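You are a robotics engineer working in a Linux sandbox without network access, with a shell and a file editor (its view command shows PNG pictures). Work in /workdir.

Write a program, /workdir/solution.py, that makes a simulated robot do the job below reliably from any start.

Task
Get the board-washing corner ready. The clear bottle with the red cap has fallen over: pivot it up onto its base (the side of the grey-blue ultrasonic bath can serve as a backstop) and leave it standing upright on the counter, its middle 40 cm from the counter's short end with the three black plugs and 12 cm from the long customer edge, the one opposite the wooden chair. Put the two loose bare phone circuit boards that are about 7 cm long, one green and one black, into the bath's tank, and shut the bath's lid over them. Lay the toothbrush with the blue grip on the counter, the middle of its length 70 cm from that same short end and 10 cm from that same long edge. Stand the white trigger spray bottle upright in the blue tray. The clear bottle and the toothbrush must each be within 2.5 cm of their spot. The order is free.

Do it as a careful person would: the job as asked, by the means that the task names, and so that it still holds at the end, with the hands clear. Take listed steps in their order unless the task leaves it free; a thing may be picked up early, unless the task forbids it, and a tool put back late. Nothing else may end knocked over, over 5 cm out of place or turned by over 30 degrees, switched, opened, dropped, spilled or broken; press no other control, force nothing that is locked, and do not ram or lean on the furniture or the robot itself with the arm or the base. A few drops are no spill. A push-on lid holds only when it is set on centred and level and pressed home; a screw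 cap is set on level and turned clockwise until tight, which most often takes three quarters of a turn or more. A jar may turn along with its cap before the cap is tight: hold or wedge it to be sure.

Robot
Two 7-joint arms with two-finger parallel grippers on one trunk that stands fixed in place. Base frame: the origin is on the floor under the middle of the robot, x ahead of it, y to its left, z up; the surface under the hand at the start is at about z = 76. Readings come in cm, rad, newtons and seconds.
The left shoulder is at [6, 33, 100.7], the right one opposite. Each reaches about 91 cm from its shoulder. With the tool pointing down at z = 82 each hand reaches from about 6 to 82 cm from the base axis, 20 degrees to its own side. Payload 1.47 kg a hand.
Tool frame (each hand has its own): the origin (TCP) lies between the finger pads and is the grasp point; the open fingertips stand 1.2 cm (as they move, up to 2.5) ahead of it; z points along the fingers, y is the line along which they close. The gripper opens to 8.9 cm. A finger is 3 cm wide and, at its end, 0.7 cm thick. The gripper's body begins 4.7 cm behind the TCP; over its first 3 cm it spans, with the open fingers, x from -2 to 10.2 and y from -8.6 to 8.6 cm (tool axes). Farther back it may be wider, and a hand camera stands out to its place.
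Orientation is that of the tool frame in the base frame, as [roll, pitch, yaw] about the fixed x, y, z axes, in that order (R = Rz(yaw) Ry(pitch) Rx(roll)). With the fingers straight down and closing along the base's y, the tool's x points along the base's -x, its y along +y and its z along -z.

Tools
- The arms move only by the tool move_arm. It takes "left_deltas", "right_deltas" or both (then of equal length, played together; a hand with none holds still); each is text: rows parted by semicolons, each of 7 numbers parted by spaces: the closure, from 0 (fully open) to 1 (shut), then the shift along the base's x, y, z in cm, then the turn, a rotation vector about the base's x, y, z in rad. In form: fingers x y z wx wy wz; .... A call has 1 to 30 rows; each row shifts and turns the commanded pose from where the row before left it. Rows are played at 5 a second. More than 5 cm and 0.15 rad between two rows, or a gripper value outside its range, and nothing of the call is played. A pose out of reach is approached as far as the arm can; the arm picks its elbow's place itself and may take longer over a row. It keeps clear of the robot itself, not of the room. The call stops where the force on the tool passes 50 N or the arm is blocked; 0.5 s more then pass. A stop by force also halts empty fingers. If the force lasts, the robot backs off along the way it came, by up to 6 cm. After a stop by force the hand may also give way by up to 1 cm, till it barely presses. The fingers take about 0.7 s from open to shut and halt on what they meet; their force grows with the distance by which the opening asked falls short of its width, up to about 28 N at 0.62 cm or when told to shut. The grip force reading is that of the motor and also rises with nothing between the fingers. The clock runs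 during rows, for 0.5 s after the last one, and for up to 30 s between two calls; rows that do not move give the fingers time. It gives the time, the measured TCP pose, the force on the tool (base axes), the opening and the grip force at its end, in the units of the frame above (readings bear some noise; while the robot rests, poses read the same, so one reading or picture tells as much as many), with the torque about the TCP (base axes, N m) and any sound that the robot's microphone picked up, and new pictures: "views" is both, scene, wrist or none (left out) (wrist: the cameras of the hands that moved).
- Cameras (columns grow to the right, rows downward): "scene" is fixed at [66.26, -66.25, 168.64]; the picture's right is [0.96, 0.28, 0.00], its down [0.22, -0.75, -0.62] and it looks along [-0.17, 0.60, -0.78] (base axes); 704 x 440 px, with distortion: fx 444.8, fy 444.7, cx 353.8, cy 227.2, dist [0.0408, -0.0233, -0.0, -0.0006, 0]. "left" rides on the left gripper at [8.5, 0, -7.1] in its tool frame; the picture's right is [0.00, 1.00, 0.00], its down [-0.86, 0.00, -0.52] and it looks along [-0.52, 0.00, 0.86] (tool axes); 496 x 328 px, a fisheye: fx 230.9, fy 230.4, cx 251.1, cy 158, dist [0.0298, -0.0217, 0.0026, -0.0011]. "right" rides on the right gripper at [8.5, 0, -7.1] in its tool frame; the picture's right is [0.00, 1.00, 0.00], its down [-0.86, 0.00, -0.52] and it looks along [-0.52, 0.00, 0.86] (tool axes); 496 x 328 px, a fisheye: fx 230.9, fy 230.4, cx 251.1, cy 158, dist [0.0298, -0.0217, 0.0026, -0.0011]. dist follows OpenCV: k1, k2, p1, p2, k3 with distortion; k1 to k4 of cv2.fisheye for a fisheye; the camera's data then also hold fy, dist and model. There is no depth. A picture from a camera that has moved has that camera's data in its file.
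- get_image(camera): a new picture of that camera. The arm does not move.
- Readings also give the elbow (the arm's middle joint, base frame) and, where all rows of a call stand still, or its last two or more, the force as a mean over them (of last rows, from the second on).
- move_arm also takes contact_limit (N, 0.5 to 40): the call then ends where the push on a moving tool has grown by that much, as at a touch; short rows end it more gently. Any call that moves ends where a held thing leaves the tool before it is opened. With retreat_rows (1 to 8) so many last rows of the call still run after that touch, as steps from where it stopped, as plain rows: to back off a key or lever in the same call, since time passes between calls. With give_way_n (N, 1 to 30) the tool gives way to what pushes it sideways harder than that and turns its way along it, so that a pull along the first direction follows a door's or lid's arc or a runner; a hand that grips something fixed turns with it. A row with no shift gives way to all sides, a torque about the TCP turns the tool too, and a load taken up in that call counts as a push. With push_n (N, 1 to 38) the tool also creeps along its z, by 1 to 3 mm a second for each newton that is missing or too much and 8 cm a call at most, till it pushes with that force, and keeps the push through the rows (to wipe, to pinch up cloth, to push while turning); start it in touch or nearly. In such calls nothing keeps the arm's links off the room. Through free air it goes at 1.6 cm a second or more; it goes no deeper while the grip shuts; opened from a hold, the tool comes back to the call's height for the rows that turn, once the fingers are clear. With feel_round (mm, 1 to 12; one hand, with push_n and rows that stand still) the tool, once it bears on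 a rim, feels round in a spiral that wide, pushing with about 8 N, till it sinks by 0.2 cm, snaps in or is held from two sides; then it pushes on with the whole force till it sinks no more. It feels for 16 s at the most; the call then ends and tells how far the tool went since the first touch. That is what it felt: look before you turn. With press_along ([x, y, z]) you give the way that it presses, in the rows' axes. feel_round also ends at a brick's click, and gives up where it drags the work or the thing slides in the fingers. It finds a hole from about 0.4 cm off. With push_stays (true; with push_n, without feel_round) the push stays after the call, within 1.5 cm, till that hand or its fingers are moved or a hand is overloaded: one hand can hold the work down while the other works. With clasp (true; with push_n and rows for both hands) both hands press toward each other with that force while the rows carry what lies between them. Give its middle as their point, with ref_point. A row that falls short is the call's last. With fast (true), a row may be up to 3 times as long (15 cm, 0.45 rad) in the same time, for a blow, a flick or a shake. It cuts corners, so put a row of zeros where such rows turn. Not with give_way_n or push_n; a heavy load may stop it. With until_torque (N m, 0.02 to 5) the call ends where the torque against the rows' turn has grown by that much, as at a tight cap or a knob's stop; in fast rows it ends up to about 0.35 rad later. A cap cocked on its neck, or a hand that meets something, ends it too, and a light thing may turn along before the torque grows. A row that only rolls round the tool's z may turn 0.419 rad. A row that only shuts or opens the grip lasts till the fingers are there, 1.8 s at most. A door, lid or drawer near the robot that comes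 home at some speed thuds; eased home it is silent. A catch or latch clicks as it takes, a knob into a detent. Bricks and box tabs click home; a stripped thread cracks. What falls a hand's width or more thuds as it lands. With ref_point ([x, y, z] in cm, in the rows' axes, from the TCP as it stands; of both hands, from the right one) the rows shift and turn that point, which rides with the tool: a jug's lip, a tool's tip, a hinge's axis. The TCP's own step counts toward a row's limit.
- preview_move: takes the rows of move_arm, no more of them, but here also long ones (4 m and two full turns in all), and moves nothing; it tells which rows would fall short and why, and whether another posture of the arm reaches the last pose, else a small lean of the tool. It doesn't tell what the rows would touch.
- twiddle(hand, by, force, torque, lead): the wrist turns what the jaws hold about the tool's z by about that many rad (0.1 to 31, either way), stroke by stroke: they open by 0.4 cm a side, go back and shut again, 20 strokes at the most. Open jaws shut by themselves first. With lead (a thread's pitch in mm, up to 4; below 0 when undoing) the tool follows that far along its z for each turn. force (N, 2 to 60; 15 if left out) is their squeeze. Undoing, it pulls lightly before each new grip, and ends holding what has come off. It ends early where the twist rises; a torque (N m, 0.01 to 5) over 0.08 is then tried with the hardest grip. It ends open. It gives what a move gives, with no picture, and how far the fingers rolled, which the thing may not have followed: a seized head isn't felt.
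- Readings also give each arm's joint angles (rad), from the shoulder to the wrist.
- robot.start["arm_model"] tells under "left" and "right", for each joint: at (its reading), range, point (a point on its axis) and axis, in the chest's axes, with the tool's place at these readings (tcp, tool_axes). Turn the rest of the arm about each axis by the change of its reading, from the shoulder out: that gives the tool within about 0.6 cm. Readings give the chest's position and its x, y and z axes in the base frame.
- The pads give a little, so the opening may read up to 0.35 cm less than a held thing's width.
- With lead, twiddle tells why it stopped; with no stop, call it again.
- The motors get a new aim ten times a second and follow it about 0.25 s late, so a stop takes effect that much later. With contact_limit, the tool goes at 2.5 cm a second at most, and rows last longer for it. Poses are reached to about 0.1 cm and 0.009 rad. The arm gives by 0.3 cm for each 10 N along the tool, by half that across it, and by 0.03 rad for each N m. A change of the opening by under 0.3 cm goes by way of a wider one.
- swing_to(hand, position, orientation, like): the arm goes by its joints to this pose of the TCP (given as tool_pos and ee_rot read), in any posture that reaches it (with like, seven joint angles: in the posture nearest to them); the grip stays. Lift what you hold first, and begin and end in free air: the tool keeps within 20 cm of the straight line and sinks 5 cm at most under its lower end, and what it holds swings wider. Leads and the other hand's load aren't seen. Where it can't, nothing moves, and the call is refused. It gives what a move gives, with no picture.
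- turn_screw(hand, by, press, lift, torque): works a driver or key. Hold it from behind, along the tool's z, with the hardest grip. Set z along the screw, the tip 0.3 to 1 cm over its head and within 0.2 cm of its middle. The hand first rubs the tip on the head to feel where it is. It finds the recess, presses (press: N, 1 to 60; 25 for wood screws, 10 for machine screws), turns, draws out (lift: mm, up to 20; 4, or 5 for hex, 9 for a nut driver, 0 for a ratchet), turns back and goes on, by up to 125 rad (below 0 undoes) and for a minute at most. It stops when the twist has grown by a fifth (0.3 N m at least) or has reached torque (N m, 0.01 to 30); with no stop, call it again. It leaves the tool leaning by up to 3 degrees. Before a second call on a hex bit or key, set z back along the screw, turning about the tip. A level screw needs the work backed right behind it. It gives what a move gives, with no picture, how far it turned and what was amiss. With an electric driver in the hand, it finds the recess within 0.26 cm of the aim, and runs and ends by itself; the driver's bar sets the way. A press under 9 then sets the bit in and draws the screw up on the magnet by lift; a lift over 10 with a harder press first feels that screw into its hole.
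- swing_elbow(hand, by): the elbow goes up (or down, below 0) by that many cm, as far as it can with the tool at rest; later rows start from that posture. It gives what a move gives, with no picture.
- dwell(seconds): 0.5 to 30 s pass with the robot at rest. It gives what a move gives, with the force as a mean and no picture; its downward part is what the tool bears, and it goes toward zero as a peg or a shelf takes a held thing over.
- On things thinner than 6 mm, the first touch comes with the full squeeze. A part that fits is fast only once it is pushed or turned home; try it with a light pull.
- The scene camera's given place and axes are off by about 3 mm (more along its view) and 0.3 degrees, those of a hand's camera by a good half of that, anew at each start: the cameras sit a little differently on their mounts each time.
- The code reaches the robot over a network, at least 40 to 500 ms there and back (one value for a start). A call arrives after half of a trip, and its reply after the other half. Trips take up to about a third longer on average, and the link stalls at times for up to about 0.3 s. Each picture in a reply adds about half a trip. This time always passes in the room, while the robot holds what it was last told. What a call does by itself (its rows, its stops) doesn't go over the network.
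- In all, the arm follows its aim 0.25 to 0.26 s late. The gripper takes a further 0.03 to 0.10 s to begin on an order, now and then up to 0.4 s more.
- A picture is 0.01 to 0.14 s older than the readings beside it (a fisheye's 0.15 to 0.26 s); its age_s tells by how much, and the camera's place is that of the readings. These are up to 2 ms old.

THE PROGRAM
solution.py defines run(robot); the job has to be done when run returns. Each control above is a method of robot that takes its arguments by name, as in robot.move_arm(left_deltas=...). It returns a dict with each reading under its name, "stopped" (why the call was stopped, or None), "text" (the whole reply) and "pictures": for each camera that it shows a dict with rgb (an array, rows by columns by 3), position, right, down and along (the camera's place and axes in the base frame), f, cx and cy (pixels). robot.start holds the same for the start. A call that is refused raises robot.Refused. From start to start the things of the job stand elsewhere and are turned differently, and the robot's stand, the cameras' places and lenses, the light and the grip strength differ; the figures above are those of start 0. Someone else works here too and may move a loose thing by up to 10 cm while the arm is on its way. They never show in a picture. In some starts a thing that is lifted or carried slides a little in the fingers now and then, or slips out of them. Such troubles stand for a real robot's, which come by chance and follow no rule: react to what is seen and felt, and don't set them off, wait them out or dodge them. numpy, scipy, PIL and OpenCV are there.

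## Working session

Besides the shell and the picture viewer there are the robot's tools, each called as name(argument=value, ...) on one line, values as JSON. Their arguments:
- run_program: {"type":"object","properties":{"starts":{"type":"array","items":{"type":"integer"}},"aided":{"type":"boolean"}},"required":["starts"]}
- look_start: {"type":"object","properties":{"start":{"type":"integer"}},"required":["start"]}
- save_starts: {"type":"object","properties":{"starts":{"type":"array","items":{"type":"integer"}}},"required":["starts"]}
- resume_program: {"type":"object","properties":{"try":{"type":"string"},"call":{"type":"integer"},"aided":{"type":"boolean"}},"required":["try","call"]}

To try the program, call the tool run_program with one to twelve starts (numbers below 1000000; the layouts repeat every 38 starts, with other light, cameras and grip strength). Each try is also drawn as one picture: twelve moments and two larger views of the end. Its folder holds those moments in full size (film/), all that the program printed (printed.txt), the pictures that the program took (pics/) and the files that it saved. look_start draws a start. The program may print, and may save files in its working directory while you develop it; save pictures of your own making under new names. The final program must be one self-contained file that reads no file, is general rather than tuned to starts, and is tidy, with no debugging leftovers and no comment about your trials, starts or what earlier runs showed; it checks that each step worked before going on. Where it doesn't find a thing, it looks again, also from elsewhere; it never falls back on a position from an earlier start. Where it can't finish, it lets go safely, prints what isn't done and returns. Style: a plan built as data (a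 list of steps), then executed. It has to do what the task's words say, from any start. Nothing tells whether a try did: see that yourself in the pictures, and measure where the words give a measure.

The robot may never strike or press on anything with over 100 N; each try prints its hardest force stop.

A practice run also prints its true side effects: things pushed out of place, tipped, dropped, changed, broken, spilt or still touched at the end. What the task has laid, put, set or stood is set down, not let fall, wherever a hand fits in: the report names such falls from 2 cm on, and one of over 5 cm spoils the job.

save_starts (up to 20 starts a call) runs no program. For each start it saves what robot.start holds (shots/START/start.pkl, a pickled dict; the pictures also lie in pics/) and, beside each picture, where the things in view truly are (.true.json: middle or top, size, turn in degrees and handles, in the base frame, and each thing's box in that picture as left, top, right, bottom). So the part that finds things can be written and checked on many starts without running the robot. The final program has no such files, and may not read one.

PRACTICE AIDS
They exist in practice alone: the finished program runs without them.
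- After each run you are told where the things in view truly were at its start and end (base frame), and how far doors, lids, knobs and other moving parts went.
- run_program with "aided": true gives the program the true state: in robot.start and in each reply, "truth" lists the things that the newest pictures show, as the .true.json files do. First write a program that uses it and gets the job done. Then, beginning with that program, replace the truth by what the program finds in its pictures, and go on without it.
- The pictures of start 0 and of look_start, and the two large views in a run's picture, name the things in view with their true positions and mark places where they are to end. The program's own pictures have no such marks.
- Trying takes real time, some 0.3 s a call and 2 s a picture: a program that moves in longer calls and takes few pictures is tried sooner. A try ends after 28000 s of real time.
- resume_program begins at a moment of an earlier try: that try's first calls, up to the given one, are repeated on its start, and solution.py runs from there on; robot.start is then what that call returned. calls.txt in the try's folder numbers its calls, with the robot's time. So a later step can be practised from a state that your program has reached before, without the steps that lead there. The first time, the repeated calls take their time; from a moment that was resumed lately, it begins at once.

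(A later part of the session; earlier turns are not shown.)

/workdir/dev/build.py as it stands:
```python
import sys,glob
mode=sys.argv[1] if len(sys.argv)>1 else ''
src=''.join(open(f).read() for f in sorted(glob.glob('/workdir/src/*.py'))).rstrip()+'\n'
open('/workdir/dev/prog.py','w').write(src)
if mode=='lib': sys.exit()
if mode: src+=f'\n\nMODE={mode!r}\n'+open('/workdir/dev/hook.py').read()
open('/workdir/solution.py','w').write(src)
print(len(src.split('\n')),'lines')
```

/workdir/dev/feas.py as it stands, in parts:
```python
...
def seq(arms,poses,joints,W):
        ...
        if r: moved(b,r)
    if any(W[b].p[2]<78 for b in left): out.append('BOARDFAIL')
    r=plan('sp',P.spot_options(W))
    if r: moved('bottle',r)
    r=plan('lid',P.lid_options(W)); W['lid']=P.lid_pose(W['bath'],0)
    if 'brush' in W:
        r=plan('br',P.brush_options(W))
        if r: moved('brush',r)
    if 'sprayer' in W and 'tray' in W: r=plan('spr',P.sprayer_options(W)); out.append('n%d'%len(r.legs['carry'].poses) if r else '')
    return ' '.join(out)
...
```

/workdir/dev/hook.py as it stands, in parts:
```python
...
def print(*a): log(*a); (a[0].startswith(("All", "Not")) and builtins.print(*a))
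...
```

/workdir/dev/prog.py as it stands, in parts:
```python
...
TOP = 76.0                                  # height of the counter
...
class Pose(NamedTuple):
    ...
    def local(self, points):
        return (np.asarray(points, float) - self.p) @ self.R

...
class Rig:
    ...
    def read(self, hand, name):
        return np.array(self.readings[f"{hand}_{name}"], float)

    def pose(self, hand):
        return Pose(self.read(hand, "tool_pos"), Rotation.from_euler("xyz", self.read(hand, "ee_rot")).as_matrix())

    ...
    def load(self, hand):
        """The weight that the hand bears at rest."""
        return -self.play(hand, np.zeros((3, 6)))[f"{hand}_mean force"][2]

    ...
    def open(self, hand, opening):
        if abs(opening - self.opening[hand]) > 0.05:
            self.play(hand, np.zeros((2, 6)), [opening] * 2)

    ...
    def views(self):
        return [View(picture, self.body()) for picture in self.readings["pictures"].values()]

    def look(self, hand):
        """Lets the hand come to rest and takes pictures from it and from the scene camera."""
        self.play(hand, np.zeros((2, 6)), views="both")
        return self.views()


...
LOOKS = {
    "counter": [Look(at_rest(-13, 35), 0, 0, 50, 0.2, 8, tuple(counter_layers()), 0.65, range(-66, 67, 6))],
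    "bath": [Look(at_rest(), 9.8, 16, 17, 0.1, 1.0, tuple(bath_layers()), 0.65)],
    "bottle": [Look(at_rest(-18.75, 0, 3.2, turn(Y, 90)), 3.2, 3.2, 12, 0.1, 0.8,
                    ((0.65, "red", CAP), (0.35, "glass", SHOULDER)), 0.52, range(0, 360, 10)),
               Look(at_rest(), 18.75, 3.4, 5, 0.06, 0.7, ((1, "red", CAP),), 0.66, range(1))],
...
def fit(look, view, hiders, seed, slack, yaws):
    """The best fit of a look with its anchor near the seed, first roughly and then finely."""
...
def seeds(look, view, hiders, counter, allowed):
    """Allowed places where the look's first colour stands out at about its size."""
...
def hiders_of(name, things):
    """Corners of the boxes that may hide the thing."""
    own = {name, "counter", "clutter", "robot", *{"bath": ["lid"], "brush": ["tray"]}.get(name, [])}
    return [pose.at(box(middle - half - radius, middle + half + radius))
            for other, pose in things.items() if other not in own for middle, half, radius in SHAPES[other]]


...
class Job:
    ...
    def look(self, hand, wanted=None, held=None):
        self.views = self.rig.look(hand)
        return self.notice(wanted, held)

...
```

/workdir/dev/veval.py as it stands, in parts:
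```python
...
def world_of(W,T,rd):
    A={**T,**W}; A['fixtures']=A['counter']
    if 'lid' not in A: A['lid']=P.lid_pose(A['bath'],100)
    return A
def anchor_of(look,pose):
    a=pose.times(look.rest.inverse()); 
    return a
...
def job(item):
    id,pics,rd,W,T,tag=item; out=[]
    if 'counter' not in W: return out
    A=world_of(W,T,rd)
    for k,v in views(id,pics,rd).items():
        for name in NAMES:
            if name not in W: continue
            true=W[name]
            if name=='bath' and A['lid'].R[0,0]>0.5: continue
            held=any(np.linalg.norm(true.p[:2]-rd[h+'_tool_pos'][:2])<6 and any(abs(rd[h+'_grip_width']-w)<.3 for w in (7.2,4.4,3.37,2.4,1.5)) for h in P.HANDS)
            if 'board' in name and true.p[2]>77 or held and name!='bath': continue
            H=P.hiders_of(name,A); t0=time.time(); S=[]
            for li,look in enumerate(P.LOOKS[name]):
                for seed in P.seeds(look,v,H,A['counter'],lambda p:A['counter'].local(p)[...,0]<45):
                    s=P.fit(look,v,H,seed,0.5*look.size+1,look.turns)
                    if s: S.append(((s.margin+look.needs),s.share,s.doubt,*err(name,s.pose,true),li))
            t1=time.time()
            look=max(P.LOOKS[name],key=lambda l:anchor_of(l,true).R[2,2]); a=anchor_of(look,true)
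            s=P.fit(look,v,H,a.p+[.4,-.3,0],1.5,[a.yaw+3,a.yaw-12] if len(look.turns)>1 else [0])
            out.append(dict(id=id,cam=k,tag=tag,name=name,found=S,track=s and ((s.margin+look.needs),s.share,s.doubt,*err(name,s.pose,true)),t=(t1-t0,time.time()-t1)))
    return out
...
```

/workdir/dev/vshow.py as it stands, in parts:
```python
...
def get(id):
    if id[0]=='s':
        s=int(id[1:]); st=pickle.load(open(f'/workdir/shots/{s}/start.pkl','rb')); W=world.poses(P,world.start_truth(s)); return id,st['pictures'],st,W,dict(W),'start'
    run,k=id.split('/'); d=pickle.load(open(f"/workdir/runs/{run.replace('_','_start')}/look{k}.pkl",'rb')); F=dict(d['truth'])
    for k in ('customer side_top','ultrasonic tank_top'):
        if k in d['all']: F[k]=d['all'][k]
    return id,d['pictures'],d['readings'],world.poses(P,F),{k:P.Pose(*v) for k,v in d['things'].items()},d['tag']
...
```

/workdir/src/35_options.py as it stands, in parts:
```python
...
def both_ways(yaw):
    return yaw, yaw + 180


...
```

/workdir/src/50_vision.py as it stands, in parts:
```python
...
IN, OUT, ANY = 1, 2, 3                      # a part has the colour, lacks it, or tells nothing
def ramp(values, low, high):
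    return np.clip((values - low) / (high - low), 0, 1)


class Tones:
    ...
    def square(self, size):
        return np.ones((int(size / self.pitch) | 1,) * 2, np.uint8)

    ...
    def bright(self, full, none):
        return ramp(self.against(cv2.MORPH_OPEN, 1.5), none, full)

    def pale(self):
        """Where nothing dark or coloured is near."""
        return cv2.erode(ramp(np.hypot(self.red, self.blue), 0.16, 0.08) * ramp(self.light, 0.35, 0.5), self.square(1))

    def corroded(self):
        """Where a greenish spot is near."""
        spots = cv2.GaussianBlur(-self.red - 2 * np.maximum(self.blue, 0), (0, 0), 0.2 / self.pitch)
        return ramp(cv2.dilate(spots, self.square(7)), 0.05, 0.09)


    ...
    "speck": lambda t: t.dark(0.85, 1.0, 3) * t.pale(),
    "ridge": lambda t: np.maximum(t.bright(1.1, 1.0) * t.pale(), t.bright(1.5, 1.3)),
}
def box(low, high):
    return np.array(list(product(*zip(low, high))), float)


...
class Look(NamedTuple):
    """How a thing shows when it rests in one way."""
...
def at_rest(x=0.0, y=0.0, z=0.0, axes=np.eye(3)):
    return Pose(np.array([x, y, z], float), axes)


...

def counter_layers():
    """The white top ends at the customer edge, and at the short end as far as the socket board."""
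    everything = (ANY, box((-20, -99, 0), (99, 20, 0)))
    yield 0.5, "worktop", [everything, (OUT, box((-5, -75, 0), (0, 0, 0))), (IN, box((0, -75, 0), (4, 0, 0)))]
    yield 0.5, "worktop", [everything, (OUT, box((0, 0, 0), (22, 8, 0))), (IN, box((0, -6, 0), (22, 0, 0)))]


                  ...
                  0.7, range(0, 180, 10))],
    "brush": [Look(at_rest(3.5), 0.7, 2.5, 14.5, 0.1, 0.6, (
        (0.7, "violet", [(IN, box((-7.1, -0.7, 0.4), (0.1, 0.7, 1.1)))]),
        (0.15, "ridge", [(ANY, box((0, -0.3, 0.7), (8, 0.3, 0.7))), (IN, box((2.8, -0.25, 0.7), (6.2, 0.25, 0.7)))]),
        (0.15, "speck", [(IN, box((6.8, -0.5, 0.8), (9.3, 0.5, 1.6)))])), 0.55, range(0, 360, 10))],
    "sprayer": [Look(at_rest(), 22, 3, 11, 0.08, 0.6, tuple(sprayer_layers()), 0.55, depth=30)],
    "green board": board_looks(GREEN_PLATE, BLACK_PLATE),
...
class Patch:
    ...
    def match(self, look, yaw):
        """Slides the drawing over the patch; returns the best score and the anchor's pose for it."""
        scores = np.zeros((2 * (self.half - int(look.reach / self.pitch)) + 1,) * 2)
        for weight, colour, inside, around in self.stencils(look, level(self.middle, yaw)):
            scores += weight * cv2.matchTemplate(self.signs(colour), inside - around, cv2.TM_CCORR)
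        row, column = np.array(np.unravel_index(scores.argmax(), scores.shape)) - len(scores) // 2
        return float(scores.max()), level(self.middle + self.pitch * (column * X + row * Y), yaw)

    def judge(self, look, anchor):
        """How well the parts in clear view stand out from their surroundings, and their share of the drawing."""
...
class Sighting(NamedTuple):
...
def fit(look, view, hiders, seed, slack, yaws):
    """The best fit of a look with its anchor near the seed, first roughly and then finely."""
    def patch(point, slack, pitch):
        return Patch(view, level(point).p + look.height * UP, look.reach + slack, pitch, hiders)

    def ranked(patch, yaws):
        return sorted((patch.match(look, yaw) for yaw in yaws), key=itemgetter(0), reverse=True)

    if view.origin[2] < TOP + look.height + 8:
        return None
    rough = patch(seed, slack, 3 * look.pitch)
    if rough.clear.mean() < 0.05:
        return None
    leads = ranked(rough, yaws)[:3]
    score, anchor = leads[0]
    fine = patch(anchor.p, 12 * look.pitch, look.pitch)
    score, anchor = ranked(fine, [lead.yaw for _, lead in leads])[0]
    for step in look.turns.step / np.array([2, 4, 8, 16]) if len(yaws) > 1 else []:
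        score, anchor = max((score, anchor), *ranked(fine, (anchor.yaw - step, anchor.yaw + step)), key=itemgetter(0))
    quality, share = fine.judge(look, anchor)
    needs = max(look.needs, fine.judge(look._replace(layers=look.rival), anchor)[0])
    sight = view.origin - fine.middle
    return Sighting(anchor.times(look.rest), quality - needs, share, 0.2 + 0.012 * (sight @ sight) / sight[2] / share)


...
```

View /workdir/v/a.png

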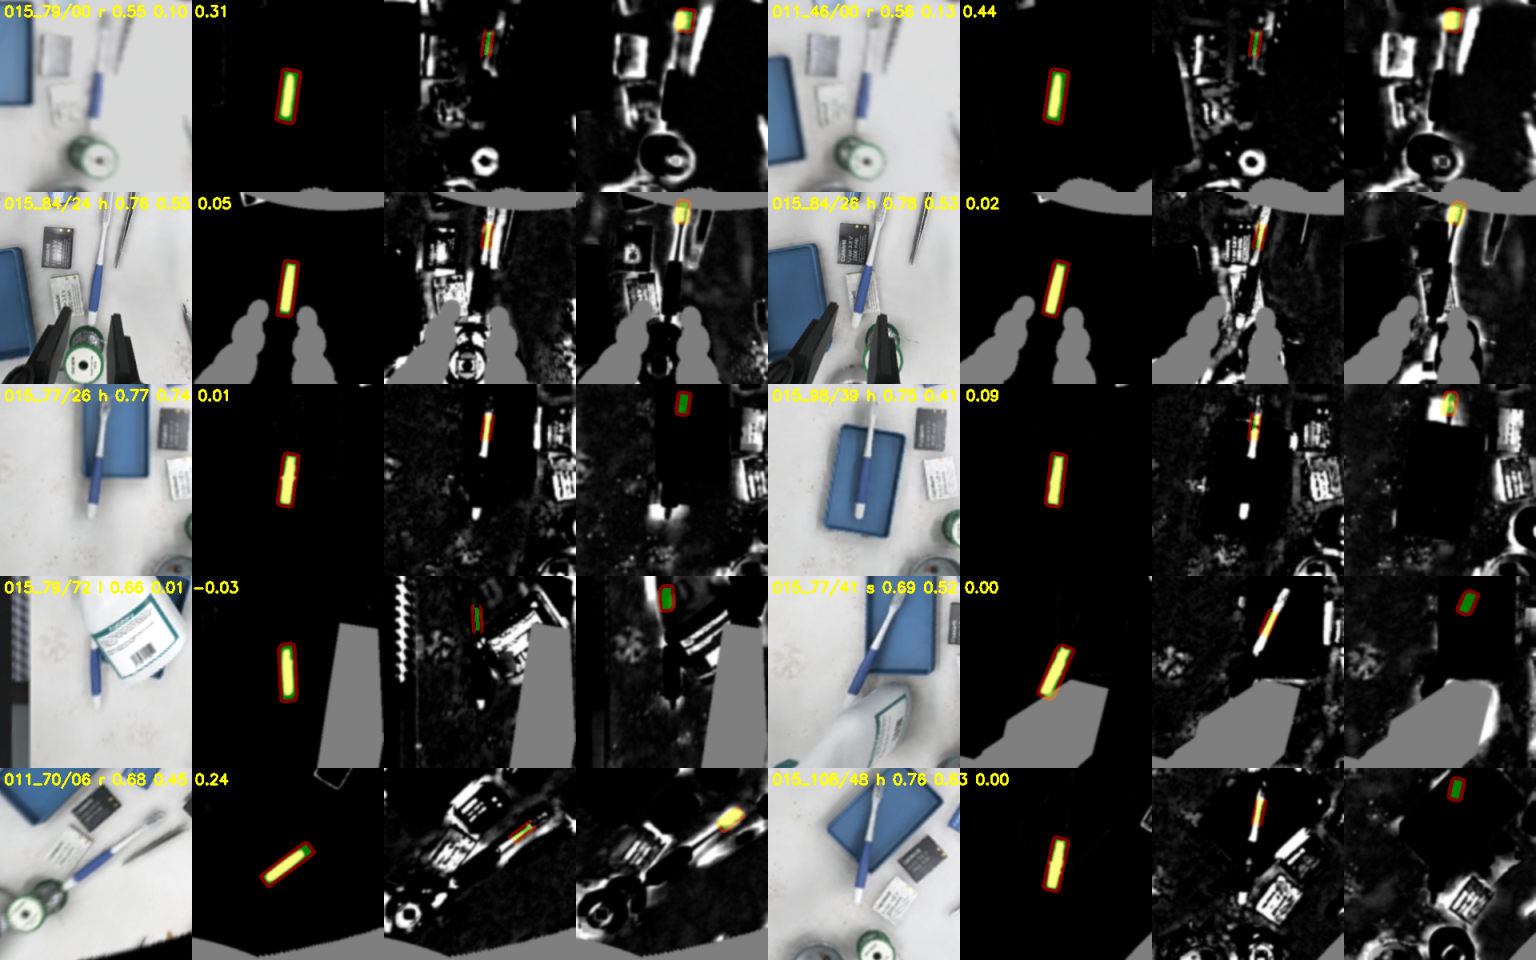

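```bash
cd /workdir; export OMP_NUM_THREADS=1; python3 - <<'E'
def sub(p,*pairs):
    s=open(p).read()
    for a,b in pairs:
        assert s.count(a)==1,(p,a,s.count(a))
        s=s.replace(a,b)
    open(p,'w').write(s)
sub('src/50_vision.py',
('''box((-7.1, -0.7, 0.4), (0.1, 0.7, 1.1))''','''box((-7.0, -0.6, 0.5), (0, 0.6, 1.0))'''),
('''(9.3, 0.5, 1.6)))])), 0.55,''','''(9.3, 0.5, 1.6)))])), 0.48,'''),
)
open('dev/sub.py','w').write('''def sub(p,*pairs):
    s=open(p).read()
    for a,b in pairs:
        assert s.count(a)==1,(p,a,s.count(a))
        s=s.replace(a,b)
    open(p,'w').write(s)
''')
E
python3 dev/build.py lib; python3 dev/veval.py brush 3; sed -i "s/out.append('n%d'%len(r.legs\['carry'\].poses) if r else '')/out.append('n%d%s'%(len(r.legs['carry'].poses),'!' if r.legs['reach'].poses[-1].p[2]>100 else '') if r else '')/" dev/feas.py; time python3 dev/feas.py
```

```text
== brush 893 time [0.58 0.09]
 doubt 0-0.6 n=1 q(2,10,50) [0.68 0.68 0.68] err(50,90,100) [0.22 0.22 0.22] yaw [0.12 0.12 0.12] bias [0.07 0.2 ]
 doubt 0.6-1.1 n=102 q(2,10,50) [0.57 0.61 0.65] err(50,90,100) [0.35 0.81 1.28] yaw [0.5  1.71 3.62] bias [ 0.15 -0.13]
 doubt 1.1-2 n=396 q(2,10,50) [0.52 0.58 0.65] err(50,90,100) [0.47 1.01 2.33] yaw [ 0.12  1.25 12.62] bias [-0.04 -0.01]
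 doubt 2-3 n=134 q(2,10,50) [0.54 0.55 0.62] err(50,90,100) [0.42 1.3  1.92] yaw [0.5  0.75 4.5 ] bias [0.11 0.22]
 false: 0.77 0.7 2.8 8.1 177 015_77/39 s; 0.77 0.7 2.8 8.1 177 015_77/39 s; 0.67 0.73 0.9 7.2 -179 015_87/41 r; 0.67 0.72 0.9 7.3 -180 015_87/41 r; 0.64 0.77 0.9 7.7 -179 015_87/41 r; 0.64 0.77 0.9 7.7 -179 015_87/41 r; 0.62 1.0 1.4 2.3 -1 015_90/75 l; 0.62 1.0 1.4 2.3 -1 015_90/75 l;
 missed by search: 29 [('011_70/01', 'r', np.float64(1.8)), ('011_70/07', 'r', np.float64(1.1)), ('011_70/10', 'r', np.float64(1.1)), ('011_70/13', 'r', np.float64(1.2)), ('011_70/16', 'r', np.float64(1.1)), ('011_73/21', 'r', np.float64(0.9)), ('015_108/41', 'r', np.float64(1.2)), ('015_108/50', 's', np.float64(1.7))]
 lowest: 0.52 1.0 1.1 015_79/72 l; 0.53 1.0 1.2 015_79/00 r; 0.54 1.0 1.2 015_79/03 r; 0.55 0.75 1.0 013_10/32 r; 0.55 1.0 1.2 011_41/25 r; 0.56 1.0 1.1 015_90/129 r;
3 [25. 57.] g:L00 c0.3(0) b:--(0) pv:R23 c0.3(0) as:L00 c0.6(0) b:L00 c0.3(1)! sp:L00 c0.5(0) lid:L29 c0.1(0) br:R00 c0.1(0) spr:R00 c0.7(0) n3
8 [30. 52.] g:L00 c0.3(1)! b:L00 c0.4(0) pv:R23 c0.7(0) sp:L00 c0.7(0) lid:L29 c0.2(0) br:R00 c0.4(0) spr:R00 c0.8(0) n3
11 [30. 62.] g:--(0) b:L00 c0.3(0)! pv:L13 c0.2(2)! as:L00 c0.3(0) g:--(0) sh:L14 c0.1(0) g:L00 c0.6(0) sp:L00 c0.5(0) lid:L29 c0.2(0) br:R00 c0.4(0) spr:R00 c0.9(0) n3
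14 [35. 52.] g:--(0) b:L00 c0.7(0) pv:L13 c0.2(0) as:L00 c0.8(0) g:--(0) sh:L42 c0.3(0)! g:L00 c0.4(0) sp:L00 c0.9(0) lid:L21 c0.4(0) br:R00 c0.5(0)
real	0m21.251s
user	0m41.316s
sys	0m0.146s
```

```bash
cd /workdir; export OMP_NUM_THREADS=1; python3 - <<'E'
import sys; sys.path.insert(0,'dev')
from vshow import *
np.set_printoptions(precision=2,suppress=True)
for spec in ['011_70/07 r','011_73/21 r','015_108/41 r','015_108/50 s']:
    id,c=spec.split(); id,pics,rd,W,T,tag=get(id); A=world_of(W,T,rd); v=[v for k,v in views(id,pics,rd).items() if k[0]==c][0]
    H=P.hiders_of('brush',A); look=P.LOOKS['brush'][0]
    print(spec,'true',anchor_of(look,W['brush']).p,W['brush'].yaw)
    for seed in P.seeds(look,v,H,A['counter'],lambda p:A['counter'].local(p)[...,0]<45):
        s=P.fit(look,v,H,seed,look.size/2+1,look.turns); print('  ',seed,s.pose.p,round(s.pose.yaw),np.array(s[1:]))
E
python3 dev/vshow.py brush search "015_87/41 r,011_70/07 r,011_73/21 r" 1 1.0
```

```text
011_70/07 r true [ 44.9  -71.11  76.  ] 37.0
   [ 45.91 -70.27  76.7 ] [ 42.58 -73.08  76.  ] -139 [0.1  1.   1.15]
   [ 43.91 -71.87  76.7 ] [ 42.58 -73.08  76.  ] -139 [0.1  1.   1.14]
   [ 47.51 -68.67  76.7 ] [ 42.58 -73.08  76.  ] -139 [0.1  1.   1.13]
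   [ 55.51 -54.27  76.7 ] [ 55.9  -51.23  76.  ] 138 [-0.5   0.19  2.99]
011_73/21 r true [ 53.47 -22.23  76.  ] 173.0
   [ 53.8 -22.6  76.7] [ 56.67 -22.82  76.  ] -7 [0.06 1.   0.7 ]
   [ 51.8 -22.2  76.7] [ 56.67 -22.82  76.  ] -7 [0.06 1.   0.7 ]
   [ 55.8 -23.   76.7] [ 56.67 -22.82  76.  ] -7 [0.06 1.   0.7 ]
   [ 71.4 -10.6  76.7] [ 73.5  -10.61  76.  ] -2 [-0.26  0.62  1.17]
015_108/41 r true [ 44.9  -71.11  76.  ] 37.0
   [ 43.91 -71.47  76.7 ] [ 42.85 -72.65  76.  ] -139 [0.1  1.   1.16]
   [ 46.71 -69.47  76.7 ] [ 42.73 -72.72  76.  ] -140 [0.1  1.   1.14]
   [ 54.71 -53.07  76.7 ] [ 52.46 -47.67  76.  ] 134 [-0.47  0.17  3.42]
015_108/50 s true [ 35.67 -63.12  76.  ] 78.0
   [ 34.31 -64.27  76.7 ] [ 33.93 -66.1   76.  ] -101 [0.08 1.   1.71]
   [ 34.71 -61.47  76.7 ] [ 33.93 -66.1   76.  ] -101 [0.08 1.   1.71]
   [ 35.11 -59.47  76.7 ] [ 33.93 -66.1   76.  ] -101 [0.08 1.   1.71]
   [ 33.91 -66.27  76.7 ] [ 33.86 -66.51  76.  ] -101 [0.03 1.   1.7 ]
```

View /workdir/v/a.png

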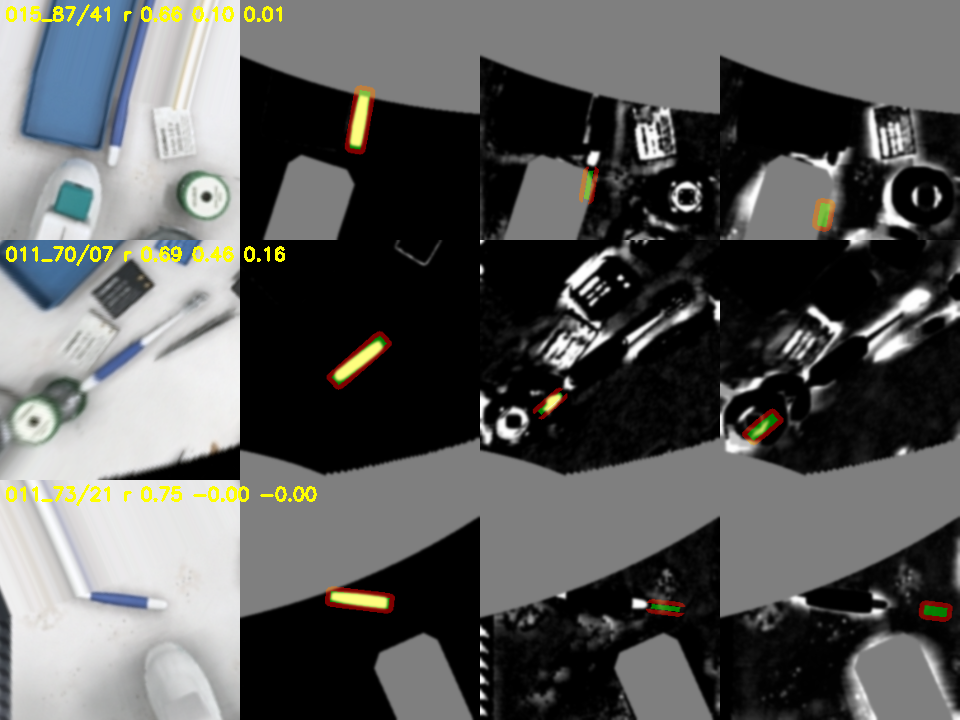

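```bash
cd /workdir; export OMP_NUM_THREADS=1; python3 - <<'E'
import sys; sys.path.insert(0,'dev')
from sub import sub
sub('src/50_vision.py',
('''    "ridge": lambda t: np.maximum(t.bright(1.1, 1.0) * t.pale(), t.bright(1.5, 1.3)),''',
 '''    "ridge": lambda t: np.maximum(t.bright(1.1, 1.0) * t.pale(), t.bright(1.5, 1.3) * t.on_blue()),'''),
('''    def corroded(self):''','''    def on_blue(self):
        return cv2.morphologyEx(ramp(self.blue, 0.12, 0.24), cv2.MORPH_CLOSE, self.square(1.5))

    def corroded(self):'''),
('''    "brush": [Look(at_rest(3.5), 0.7, 2.5, 14.5, 0.1, 0.6, (
        (0.7, "violet", [(IN, box((-7.0, -0.6, 0.5), (0, 0.6, 1.0)))]),
        (0.15, "ridge", [(ANY, box((0, -0.3, 0.7), (8, 0.3, 0.7))), (IN, box((2.8, -0.25, 0.7), (6.2, 0.25, 0.7)))]),
        (0.15, "speck", [(IN, box((6.8, -0.5, 0.8), (9.3, 0.5, 1.6)))])), 0.48, range(0, 360, 10))],
''','''    "brush": [Look(at_rest(3.5), 0.7, 2.5, 14.5, 0.1, 0.6, brush_layers(1), 0.53, range(0, 360, 10),
                   rival=brush_layers(-1))],
'''),
('''def counter_layers():''','''def brush_layers(way):
    """Grip, neck and bristles; with way -1, the head is at the wrong end of the grip."""
    def part(start, end, width, low, high):
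        return box((way * start - 3.5, -width / 2, low), (way * end - 3.5, width / 2, high))

    return ((0.7, "violet", [(IN, part(-3.5, 3.5, 1.2, 0.5, 1.0))]),
            (0.15, "ridge", [(ANY, part(3.5, 11.5, 0.6, 0.7, 0.7)), (IN, part(6.3, 9.7, 0.5, 0.7, 0.7))]),
            (0.15, "speck", [(IN, part(10.3, 12.8, 1.0, 0.8, 1.6))]))


def counter_layers():'''),
)
sub('dev/veval.py',('''if s: S.append(((s.margin+look.needs)''','''if s and s.margin>-.1: S.append(((s.margin+look.needs)'''))
E
python3 dev/build.py lib; python3 dev/veval.py brush 2
```

```text
== brush 1337 time [0.67 0.11]
 doubt 0-0.6 n=1 q(2,10,50) [0.66 0.66 0.66] err(50,90,100) [0.41 0.41 0.41] yaw [0.12 0.12 0.12] bias [ 0.41 -0.05]
 doubt 0.6-1.1 n=165 q(2,10,50) [0.44 0.54 0.64] err(50,90,100) [0.35 0.79 2.06] yaw [0.5 1.6 8. ] bias [ 0.1  -0.09]
 doubt 1.1-2 n=584 q(2,10,50) [0.52 0.58 0.64] err(50,90,100) [0.47 1.01 2.4 ] yaw [ 0.12  1.38 12.62] bias [-0.08 -0.01]
 doubt 2-3 n=195 q(2,10,50) [0.45 0.54 0.62] err(50,90,100) [0.42 1.27 1.73] yaw [0.5  0.75 4.5 ] bias [0.09 0.06]
 false: 0.67 0.7 2.8 8.1 177 015_77/41 s; 0.67 0.7 2.8 8.1 177 015_77/41 s; 0.67 0.7 2.8 8.1 177 015_77/39 s; 0.67 0.7 2.8 8.1 177 015_77/39 s; 0.66 0.7 2.8 8.1 177 015_77/41 s; 0.62 1.0 1.4 2.3 -1 015_90/75 l; 0.62 1.0 1.4 2.3 -1 015_90/75 l; 0.62 1.0 1.4 2.3 -1 015_90/75 l;
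 missed by search: 42 [('011_69/04', 'r', np.float64(1.2)), ('011_70/00', 'r', np.float64(1.0)), ('011_70/06', 'r', np.float64(1.1)), ('011_70/10', 'r', np.float64(1.1)), ('011_70/14', 'r', np.float64(1.2)), ('011_73/21', 'r', np.float64(0.9)), ('011_73/29', 'l', np.float64(1.5)), ('013_10/42', 'l', np.float64(1.7))]
 lowest: 0.38 1.0 0.7 011_41/26 r; 0.39 0.94 0.9 015_90/131 r; 0.41 0.96 0.8 011_52/27 r; 0.41 1.0 1.2 011_46/04 r; 0.43 1.0 1.1 015_105/33 r; 0.44 0.75 1.0 013_10/32 r;
```

```bash
cd /workdir; export OMP_NUM_THREADS=1; python3 - <<'E'
import sys; sys.path.insert(0,'dev')
from vshow import *
np.set_printoptions(precision=2,suppress=True)
for spec in ['011_69/04 r','011_70/00 r','011_70/06 r','011_73/21 r','011_73/29 l','013_10/42 l','011_41/26 r','011_52/27 r']:
    id,c=spec.split(); id,pics,rd,W,T,tag=get(id); A=world_of(W,T,rd); v=[v for k,v in views(id,pics,rd).items() if k[0]==c][0]
    H=P.hiders_of('brush',A); look=P.LOOKS['brush'][0]
    print(spec,'true',W['brush'].p,W['brush'].yaw)
    for seed in list(P.seeds(look,v,H,A['counter'],lambda p:A['counter'].local(p)[...,0]<45))[:1]:
        s=P.fit(look,v,H,seed,look.size/2+1,look.turns); print('  ',seed,s.pose.p,round(s.pose.yaw),np.array(s[1:]))
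E
python3 dev/vshow.py brush track "011_69/04 r,011_70/00 r,011_70/06 r,011_73/29 l,013_10/42 l,011_41/26 r,011_52/27 r,011_46/04 r" 2 1.0 && python3 -c "
import cv2; im=cv2.imread('v/a.png'); cv2.imwrite('v/a.png',cv2.resize(im,None,fx=.8,fy=.8,interpolation=cv2.INTER_AREA))"
```

```text
011_69/04 r true [ 77.5 -15.   76. ] 82.0
   [ 77.  -20.4  76.7] [ 76.53 -21.95  76.  ] -99 [-0.    1.    1.17]
011_70/00 r true [ 47.7 -69.   76. ] 37.0
   [ 43.11 -71.87  76.7 ] [ 41.76 -73.13  76.  ] -142 [-0.04  1.    1.03]
011_70/06 r true [ 47.7 -69.   76. ] 37.0
   [ 43.91 -71.87  76.7 ] [ 42.53 -73.02  76.  ] -140 [-0.01  1.    1.14]
011_73/21 r true [ 50.  -21.8  76. ] 173.0
   [ 53.8 -22.6  76.7] [ 56.67 -22.82  76.  ] -7 [-0.23  1.    0.7 ]
011_73/29 l true [ 50.  -21.8  76. ] 173.0
   [ 55.4 -21.8  76.7] [ 57.27 -21.92  76.  ] -7 [-0.11  1.    1.34]
013_10/42 l true [ 55.3 -12.9  76. ] 82.0
   [ 55.6 -14.6  76.7] [ 54.73 -19.45  76.  ] -99 [-0.21  1.    1.28]
011_41/26 r true [ 35. -13.  76.] 102.0
   [ 36.  -18.2  76.7] [ 35.08 -13.07  76.  ] 102 [-0.15  1.    0.67]
011_52/27 r true [ 45.  -17.9  76. ] 102.0
   [ 45.6 -20.4  76.7] [ 45.02 -17.97  76.  ] 101 [-0.11  0.97  0.82]
```

View /workdir/v/a.png

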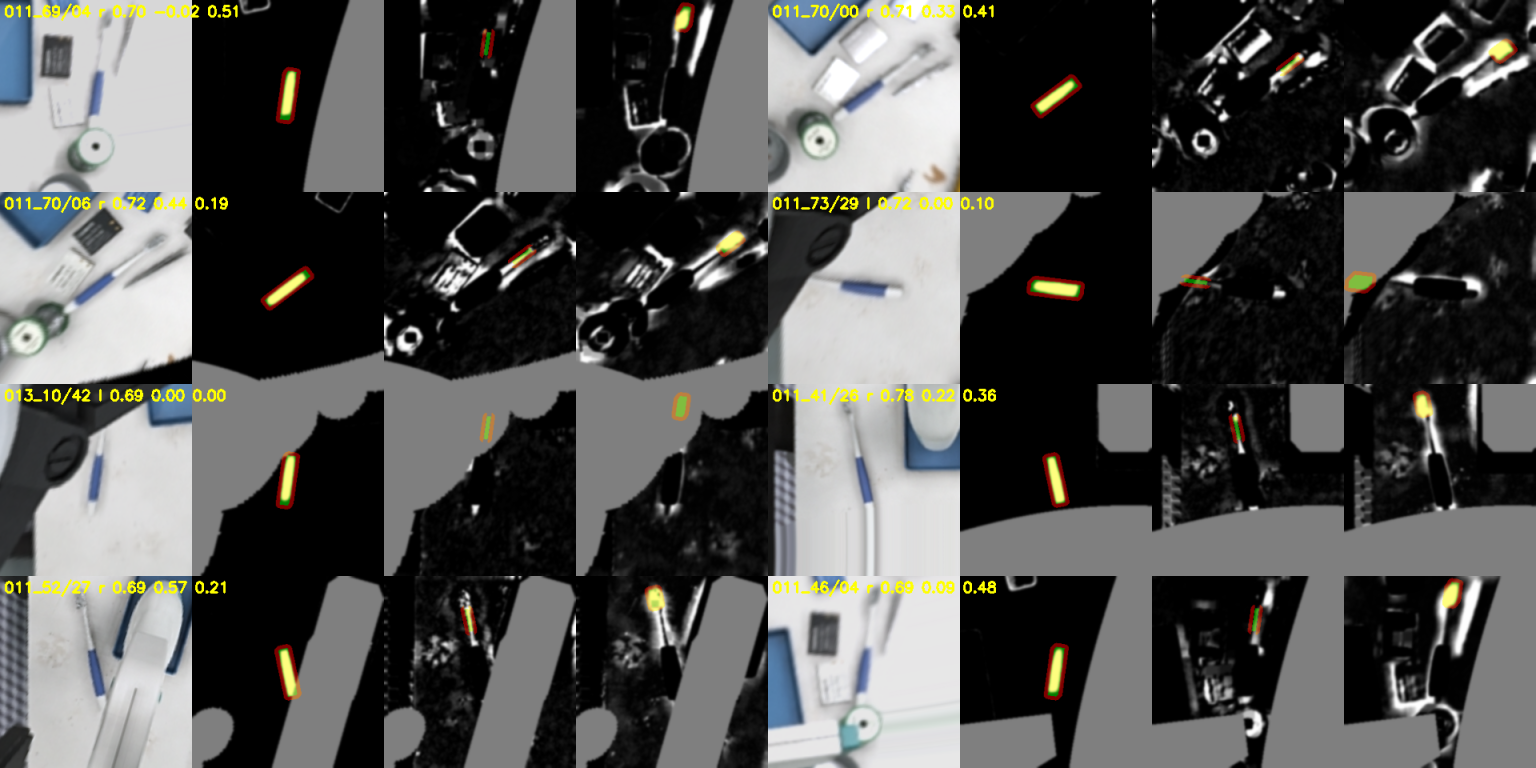

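```bash
cd /workdir; export OMP_NUM_THREADS=1; python3 - <<'E'
import sys; sys.path.insert(0,'dev')
from sub import sub
sub('src/50_vision.py',
('''    score, anchor = ranked(fine, [lead.yaw for _, lead in leads])[0]
''','''    score, anchor = ranked(fine, [yaw for _, lead in leads for yaw in both_ways(lead.yaw)][:len(yaws)])[0]
'''),
('''    needs = max(look.needs, fine.judge(look._replace(layers=look.rival), anchor)[0])
''','''    needs = max(look.needs, np.prod(fine.judge(look._replace(layers=look.rival), anchor)) / share + 0.02)
'''),
('''    leads = ranked(rough, yaws)[:3]
''','''    leads = ranked(rough, yaws)[:3]
'''),
('''brush_layers(1), 0.53,''','''brush_layers(1), 0.5,'''),
)
E
python3 dev/build.py lib; python3 dev/veval.py brush,green_board,black_board 3
```

```text
== brush 893 time [0.55 0.08]
 doubt 0-0.6 n=1 q(2,10,50) [0.59 0.59 0.59] err(50,90,100) [0.22 0.22 0.22] yaw [0.12 0.12 0.12] bias [0.07 0.2 ]
 doubt 0.6-1.1 n=103 q(2,10,50) [0.38 0.49 0.59] err(50,90,100) [0.42 6.04 7.25] yaw [  0.75 176.95 179.5 ] bias [ 0.06 -0.13]
 doubt 1.1-2 n=399 q(2,10,50) [0.4  0.49 0.6 ] err(50,90,100) [0.49 6.14 7.95] yaw [  0.12 175.75 179.88] bias [-0.1  -0.01]
 doubt 2-3 n=131 q(2,10,50) [0.43 0.49 0.56] err(50,90,100) [0.49 1.7  8.17] yaw [  0.5    1.38 179.88] bias [0.09 0.22]
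 false: 0.57 1.0 1.4 2.3 -1 015_90/75 l; 0.57 1.0 1.4 2.3 -1 015_90/75 l; 0.57 1.0 1.4 2.3 -1 015_90/75 l; 0.57 1.0 1.4 2.3 -1 015_90/126 l; 0.57 1.0 1.4 2.3 -1 015_90/126 l; 0.57 1.0 1.4 2.3 -1 015_90/126 l; 0.57 1.0 1.4 2.3 -1 015_90/115 l; 0.57 1.0 1.4 2.3 -1 015_90/115 l;
 missed by search: 17 [('011_70/01', 'r', np.float64(1.7)), ('011_70/10', 'r', np.float64(1.1)), ('015_108/50', 's', np.float64(1.7)), ('015_108/50', 'r', np.float64(0.8)), ('015_108/59', 's', np.float64(1.7)), ('015_108/77', 'r', np.float64(1.0)), ('015_108/98', 'r', np.float64(1.3)), ('015_79/51', 'l', np.float64(0.8))]
 lowest: 0.36 1.0 0.8 015_81/31 r; 0.37 1.0 1.2 015_81/43 r; 0.38 1.0 0.9 015_94/35 r; 0.38 1.0 1.0 015_77/51 r; 0.39 1.0 1.0 015_77/48 r; 0.42 1.0 0.9 015_90/63 r;
== green board 363 time [0.67 0.04]
 doubt 0-0.6 n=18 q(2,10,50) [0.49 0.68 0.81] err(50,90,100) [0.18 0.47 0.72] yaw [0.75 1.29 4.88] bias [-0.01  0.07]
 doubt 0.6-1.1 n=69 q(2,10,50) [0.5  0.65 0.81] err(50,90,100) [0.27 0.47 2.18] yaw [  0.75   1.69 178.31] bias [0.09 0.01]
 doubt 1.1-2 n=81 q(2,10,50) [0.61 0.64 0.81] err(50,90,100) [0.44 0.8  1.46] yaw [  0.75   2.06 174.19] bias [0.18 0.02]
 doubt 2-3 n=48 q(2,10,50) [0.54 0.78 0.83] err(50,90,100) [0.4  1.16 1.62] yaw [  0.75   1.8  179.25] bias [0.15 0.12]
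 false: 0.69 0.98 2.4 0.5 170 015_90/57 s; 0.63 0.72 0.9 0.4 170 011_50/09 l; 0.61 0.81 2.9 1.0 170 011_58/09 s; 0.61 0.68 2.7 91.5 170 015_84/09 s; 0.6 0.67 0.8 1.5 170 015_81/04 l; 0.59 0.69 2.7 91.5 170 015_84/09 s; 0.57 0.93 2.6 1.9 147 011_58/09 s; 0.57 0.67 2.0 1.3 170 015_105/00 r;
 missed by search: 1 [('015_87/20', 'l', np.float64(0.5))]
 lowest: 0.15 1.0 1.1 s30 l; 0.44 1.0 0.5 015_98/20 l; 0.5 0.92 1.0 s6 l; 0.52 0.95 0.7 011_50/09 l; 0.53 1.0 0.6 015_98/14 l; 0.58 1.0 1.0 015_105/00 l;
== black board 282 time [0.72 0.04]
 doubt 0-0.6 n=22 q(2,10,50) [0.52 0.67 0.77] err(50,90,100) [0.23 0.35 0.48] yaw [0.75 1.69 2.62] bias [-0.03  0.01]
 doubt 0.6-1.1 n=55 q(2,10,50) [0.44 0.56 0.77] err(50,90,100) [0.26 0.47 0.82] yaw [  0.75   2.62 178.31] bias [0.   0.03]
 doubt 1.1-2 n=84 q(2,10,50) [0.37 0.55 0.76] err(50,90,100) [0.35 0.78 1.97] yaw [  0.75   3.28 178.88] bias [-0.14 -0.09]
 doubt 2-3 n=34 q(2,10,50) [0.6  0.62 0.73] err(50,90,100) [0.41 1.31 1.77] yaw [  1.69   2.62 178.31] bias [ 0.15 -0.01]
 false: 0.67 0.75 1.8 0.3 179 015_98/26 s; 0.66 1.0 1.9 44.9 170 015_98/14 s; 0.66 1.0 1.9 44.7 177 015_98/14 s; 0.66 0.67 0.9 1.3 170 011_63/09 l; 0.65 0.86 2.1 0.4 170 015_87/08 s; 0.63 1.0 2.3 1.3 170 013_0/11 s; 0.63 1.0 1.9 44.8 -2 015_98/26 s; 0.62 1.0 1.9 44.9 170 015_98/26 s;
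 missed by search: 4 [('011_50/03', 'r', np.float64(1.9)), ('011_63/09', 'l', np.float64(0.9)), ('015_94/08', 'l', np.float64(1.1)), ('015_98/26', 's', np.float64(1.8))]
 lowest: 0.39 0.86 0.8 015_98/12 l; 0.43 1.0 0.6 015_98/20 l; 0.43 1.0 0.7 015_98/14 l; 0.47 0.94 1.0 011_50/00 l; 0.5 1.0 0.8 015_87/05 l; 0.52 1.0 1.2 011_50/15 r;
```

```bash
cd /workdir; export OMP_NUM_THREADS=1; python3 - <<'E'
import pickle,collections
r=pickle.load(open('/tmp/ve_brush.pkl','rb'))
t=[x for x in r if x['track'] and x['track'][1]>.6 and x['track'][2]<2]
f=[x for x in t if abs(x['track'][4])>90]
print(len(t),len(f),collections.Counter(x['id'].split('/')[0] for x in f))
print([(x['id'],x['cam'][0],round(x['track'][0],2)) for x in f if x['track'][0]>.5])
E
python3 dev/vshow.py brush track "015_81/31 r,015_77/48 r,015_90/63 r,015_94/35 r,015_108/50 r,015_79/51 l,011_70/10 r,015_98/39 h" 2 1.0 && python3 -c "
import cv2; im=cv2.imread('v/a.png'); cv2.imwrite('v/a.png',cv2.resize(im,None,fx=.8,fy=.8,interpolation=cv2.INTER_AREA))"
```

```text
503 57 Counter({'015_77': 9, '015_108': 8, '015_79': 6, '015_81': 6, '011_70': 4, '015_98': 4, '015_84': 3, '015_94': 3, '011_41': 2, '015_111': 2, '015_90': 2, 's6': 1, 's33': 1, '011_43': 1, '011_46': 1, '011_63': 1, '015_102': 1, '015_105': 1, '015_87': 1})
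[('011_70/01', 'r', np.float32(0.5)), ('011_70/10', 'r', np.float32(0.52)), ('015_108/50', 's', np.float32(0.52)), ('015_108/50', 'r', np.float32(0.5)), ('015_108/59', 's', np.float32(0.52)), ('015_111/01', 'l', np.float32(0.5)), ('015_79/21', 'l', np.float32(0.52)), ('015_84/36', 'r', np.float32(0.52)), ('015_94/23', 'r', np.float32(0.51))]
```

View /workdir/v/a.png

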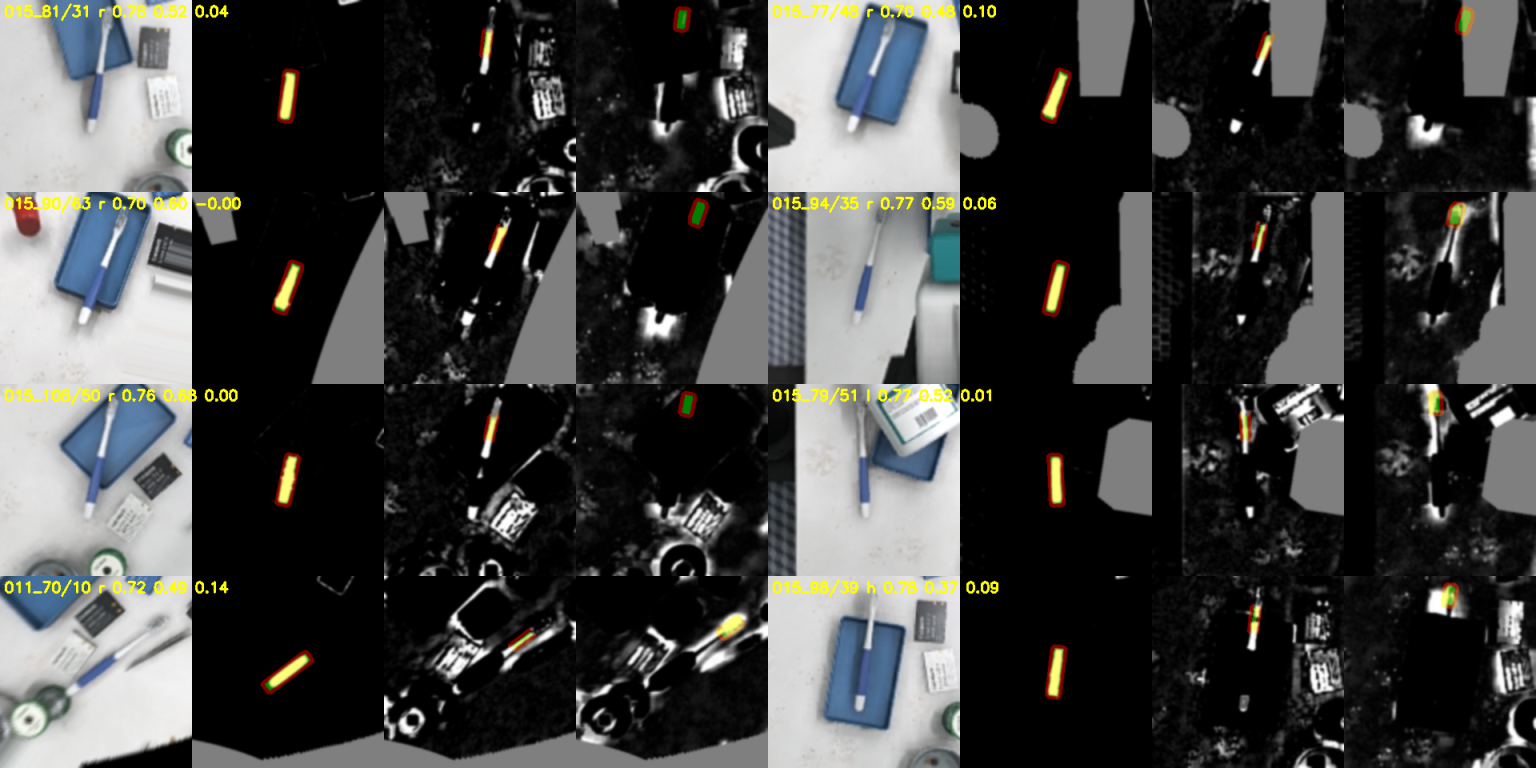

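```bash
cd /workdir; export OMP_NUM_THREADS=1; python3 - <<'E'
import sys; sys.path.insert(0,'dev')
from sub import sub
sub('src/50_vision.py',
('''    if view.origin[2] < TOP + look.height + 8:
        return None
    rough''','''    def refined(yaw):
        best = fine.match(look, yaw)
        for step in look.turns.step / np.array([2, 4, 8, 16]):
            best = max(best, *ranked(fine, (best[1].yaw - step, best[1].yaw + step)), key=itemgetter(0))
        return best

    if view.origin[2] < TOP + look.height + 8:
        return None
    rough'''),
('''    score, anchor = leads[0]
    fine = patch(anchor.p, 12 * look.pitch, look.pitch)
    score, anchor = ranked(fine, [yaw for _, lead in leads for yaw in both_ways(lead.yaw)][:len(yaws)])[0]
    for step in look.turns.step / np.array([2, 4, 8, 16]) if len(yaws) > 1 else []:
        score, anchor = max((score, anchor), *ranked(fine, (anchor.yaw - step, anchor.yaw + step)), key=itemgetter(0))
''','''    fine = patch(leads[0][1].p, 12 * look.pitch, look.pitch)
    anchor = ranked(fine, [lead.yaw for _, lead in leads])[0][1]
    if len(yaws) > 1:
        anchor = max(map(refined, both_ways(anchor.yaw) if look.rival else [anchor.yaw]), key=itemgetter(0))[1]
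'''),
)
E
python3 dev/build.py lib; python3 dev/veval.py brush,green_board,black_board 3
```

```text
Still running in the background as job /tmp/bash_jobs.1000/35d992645ffe (pid 6140).
```

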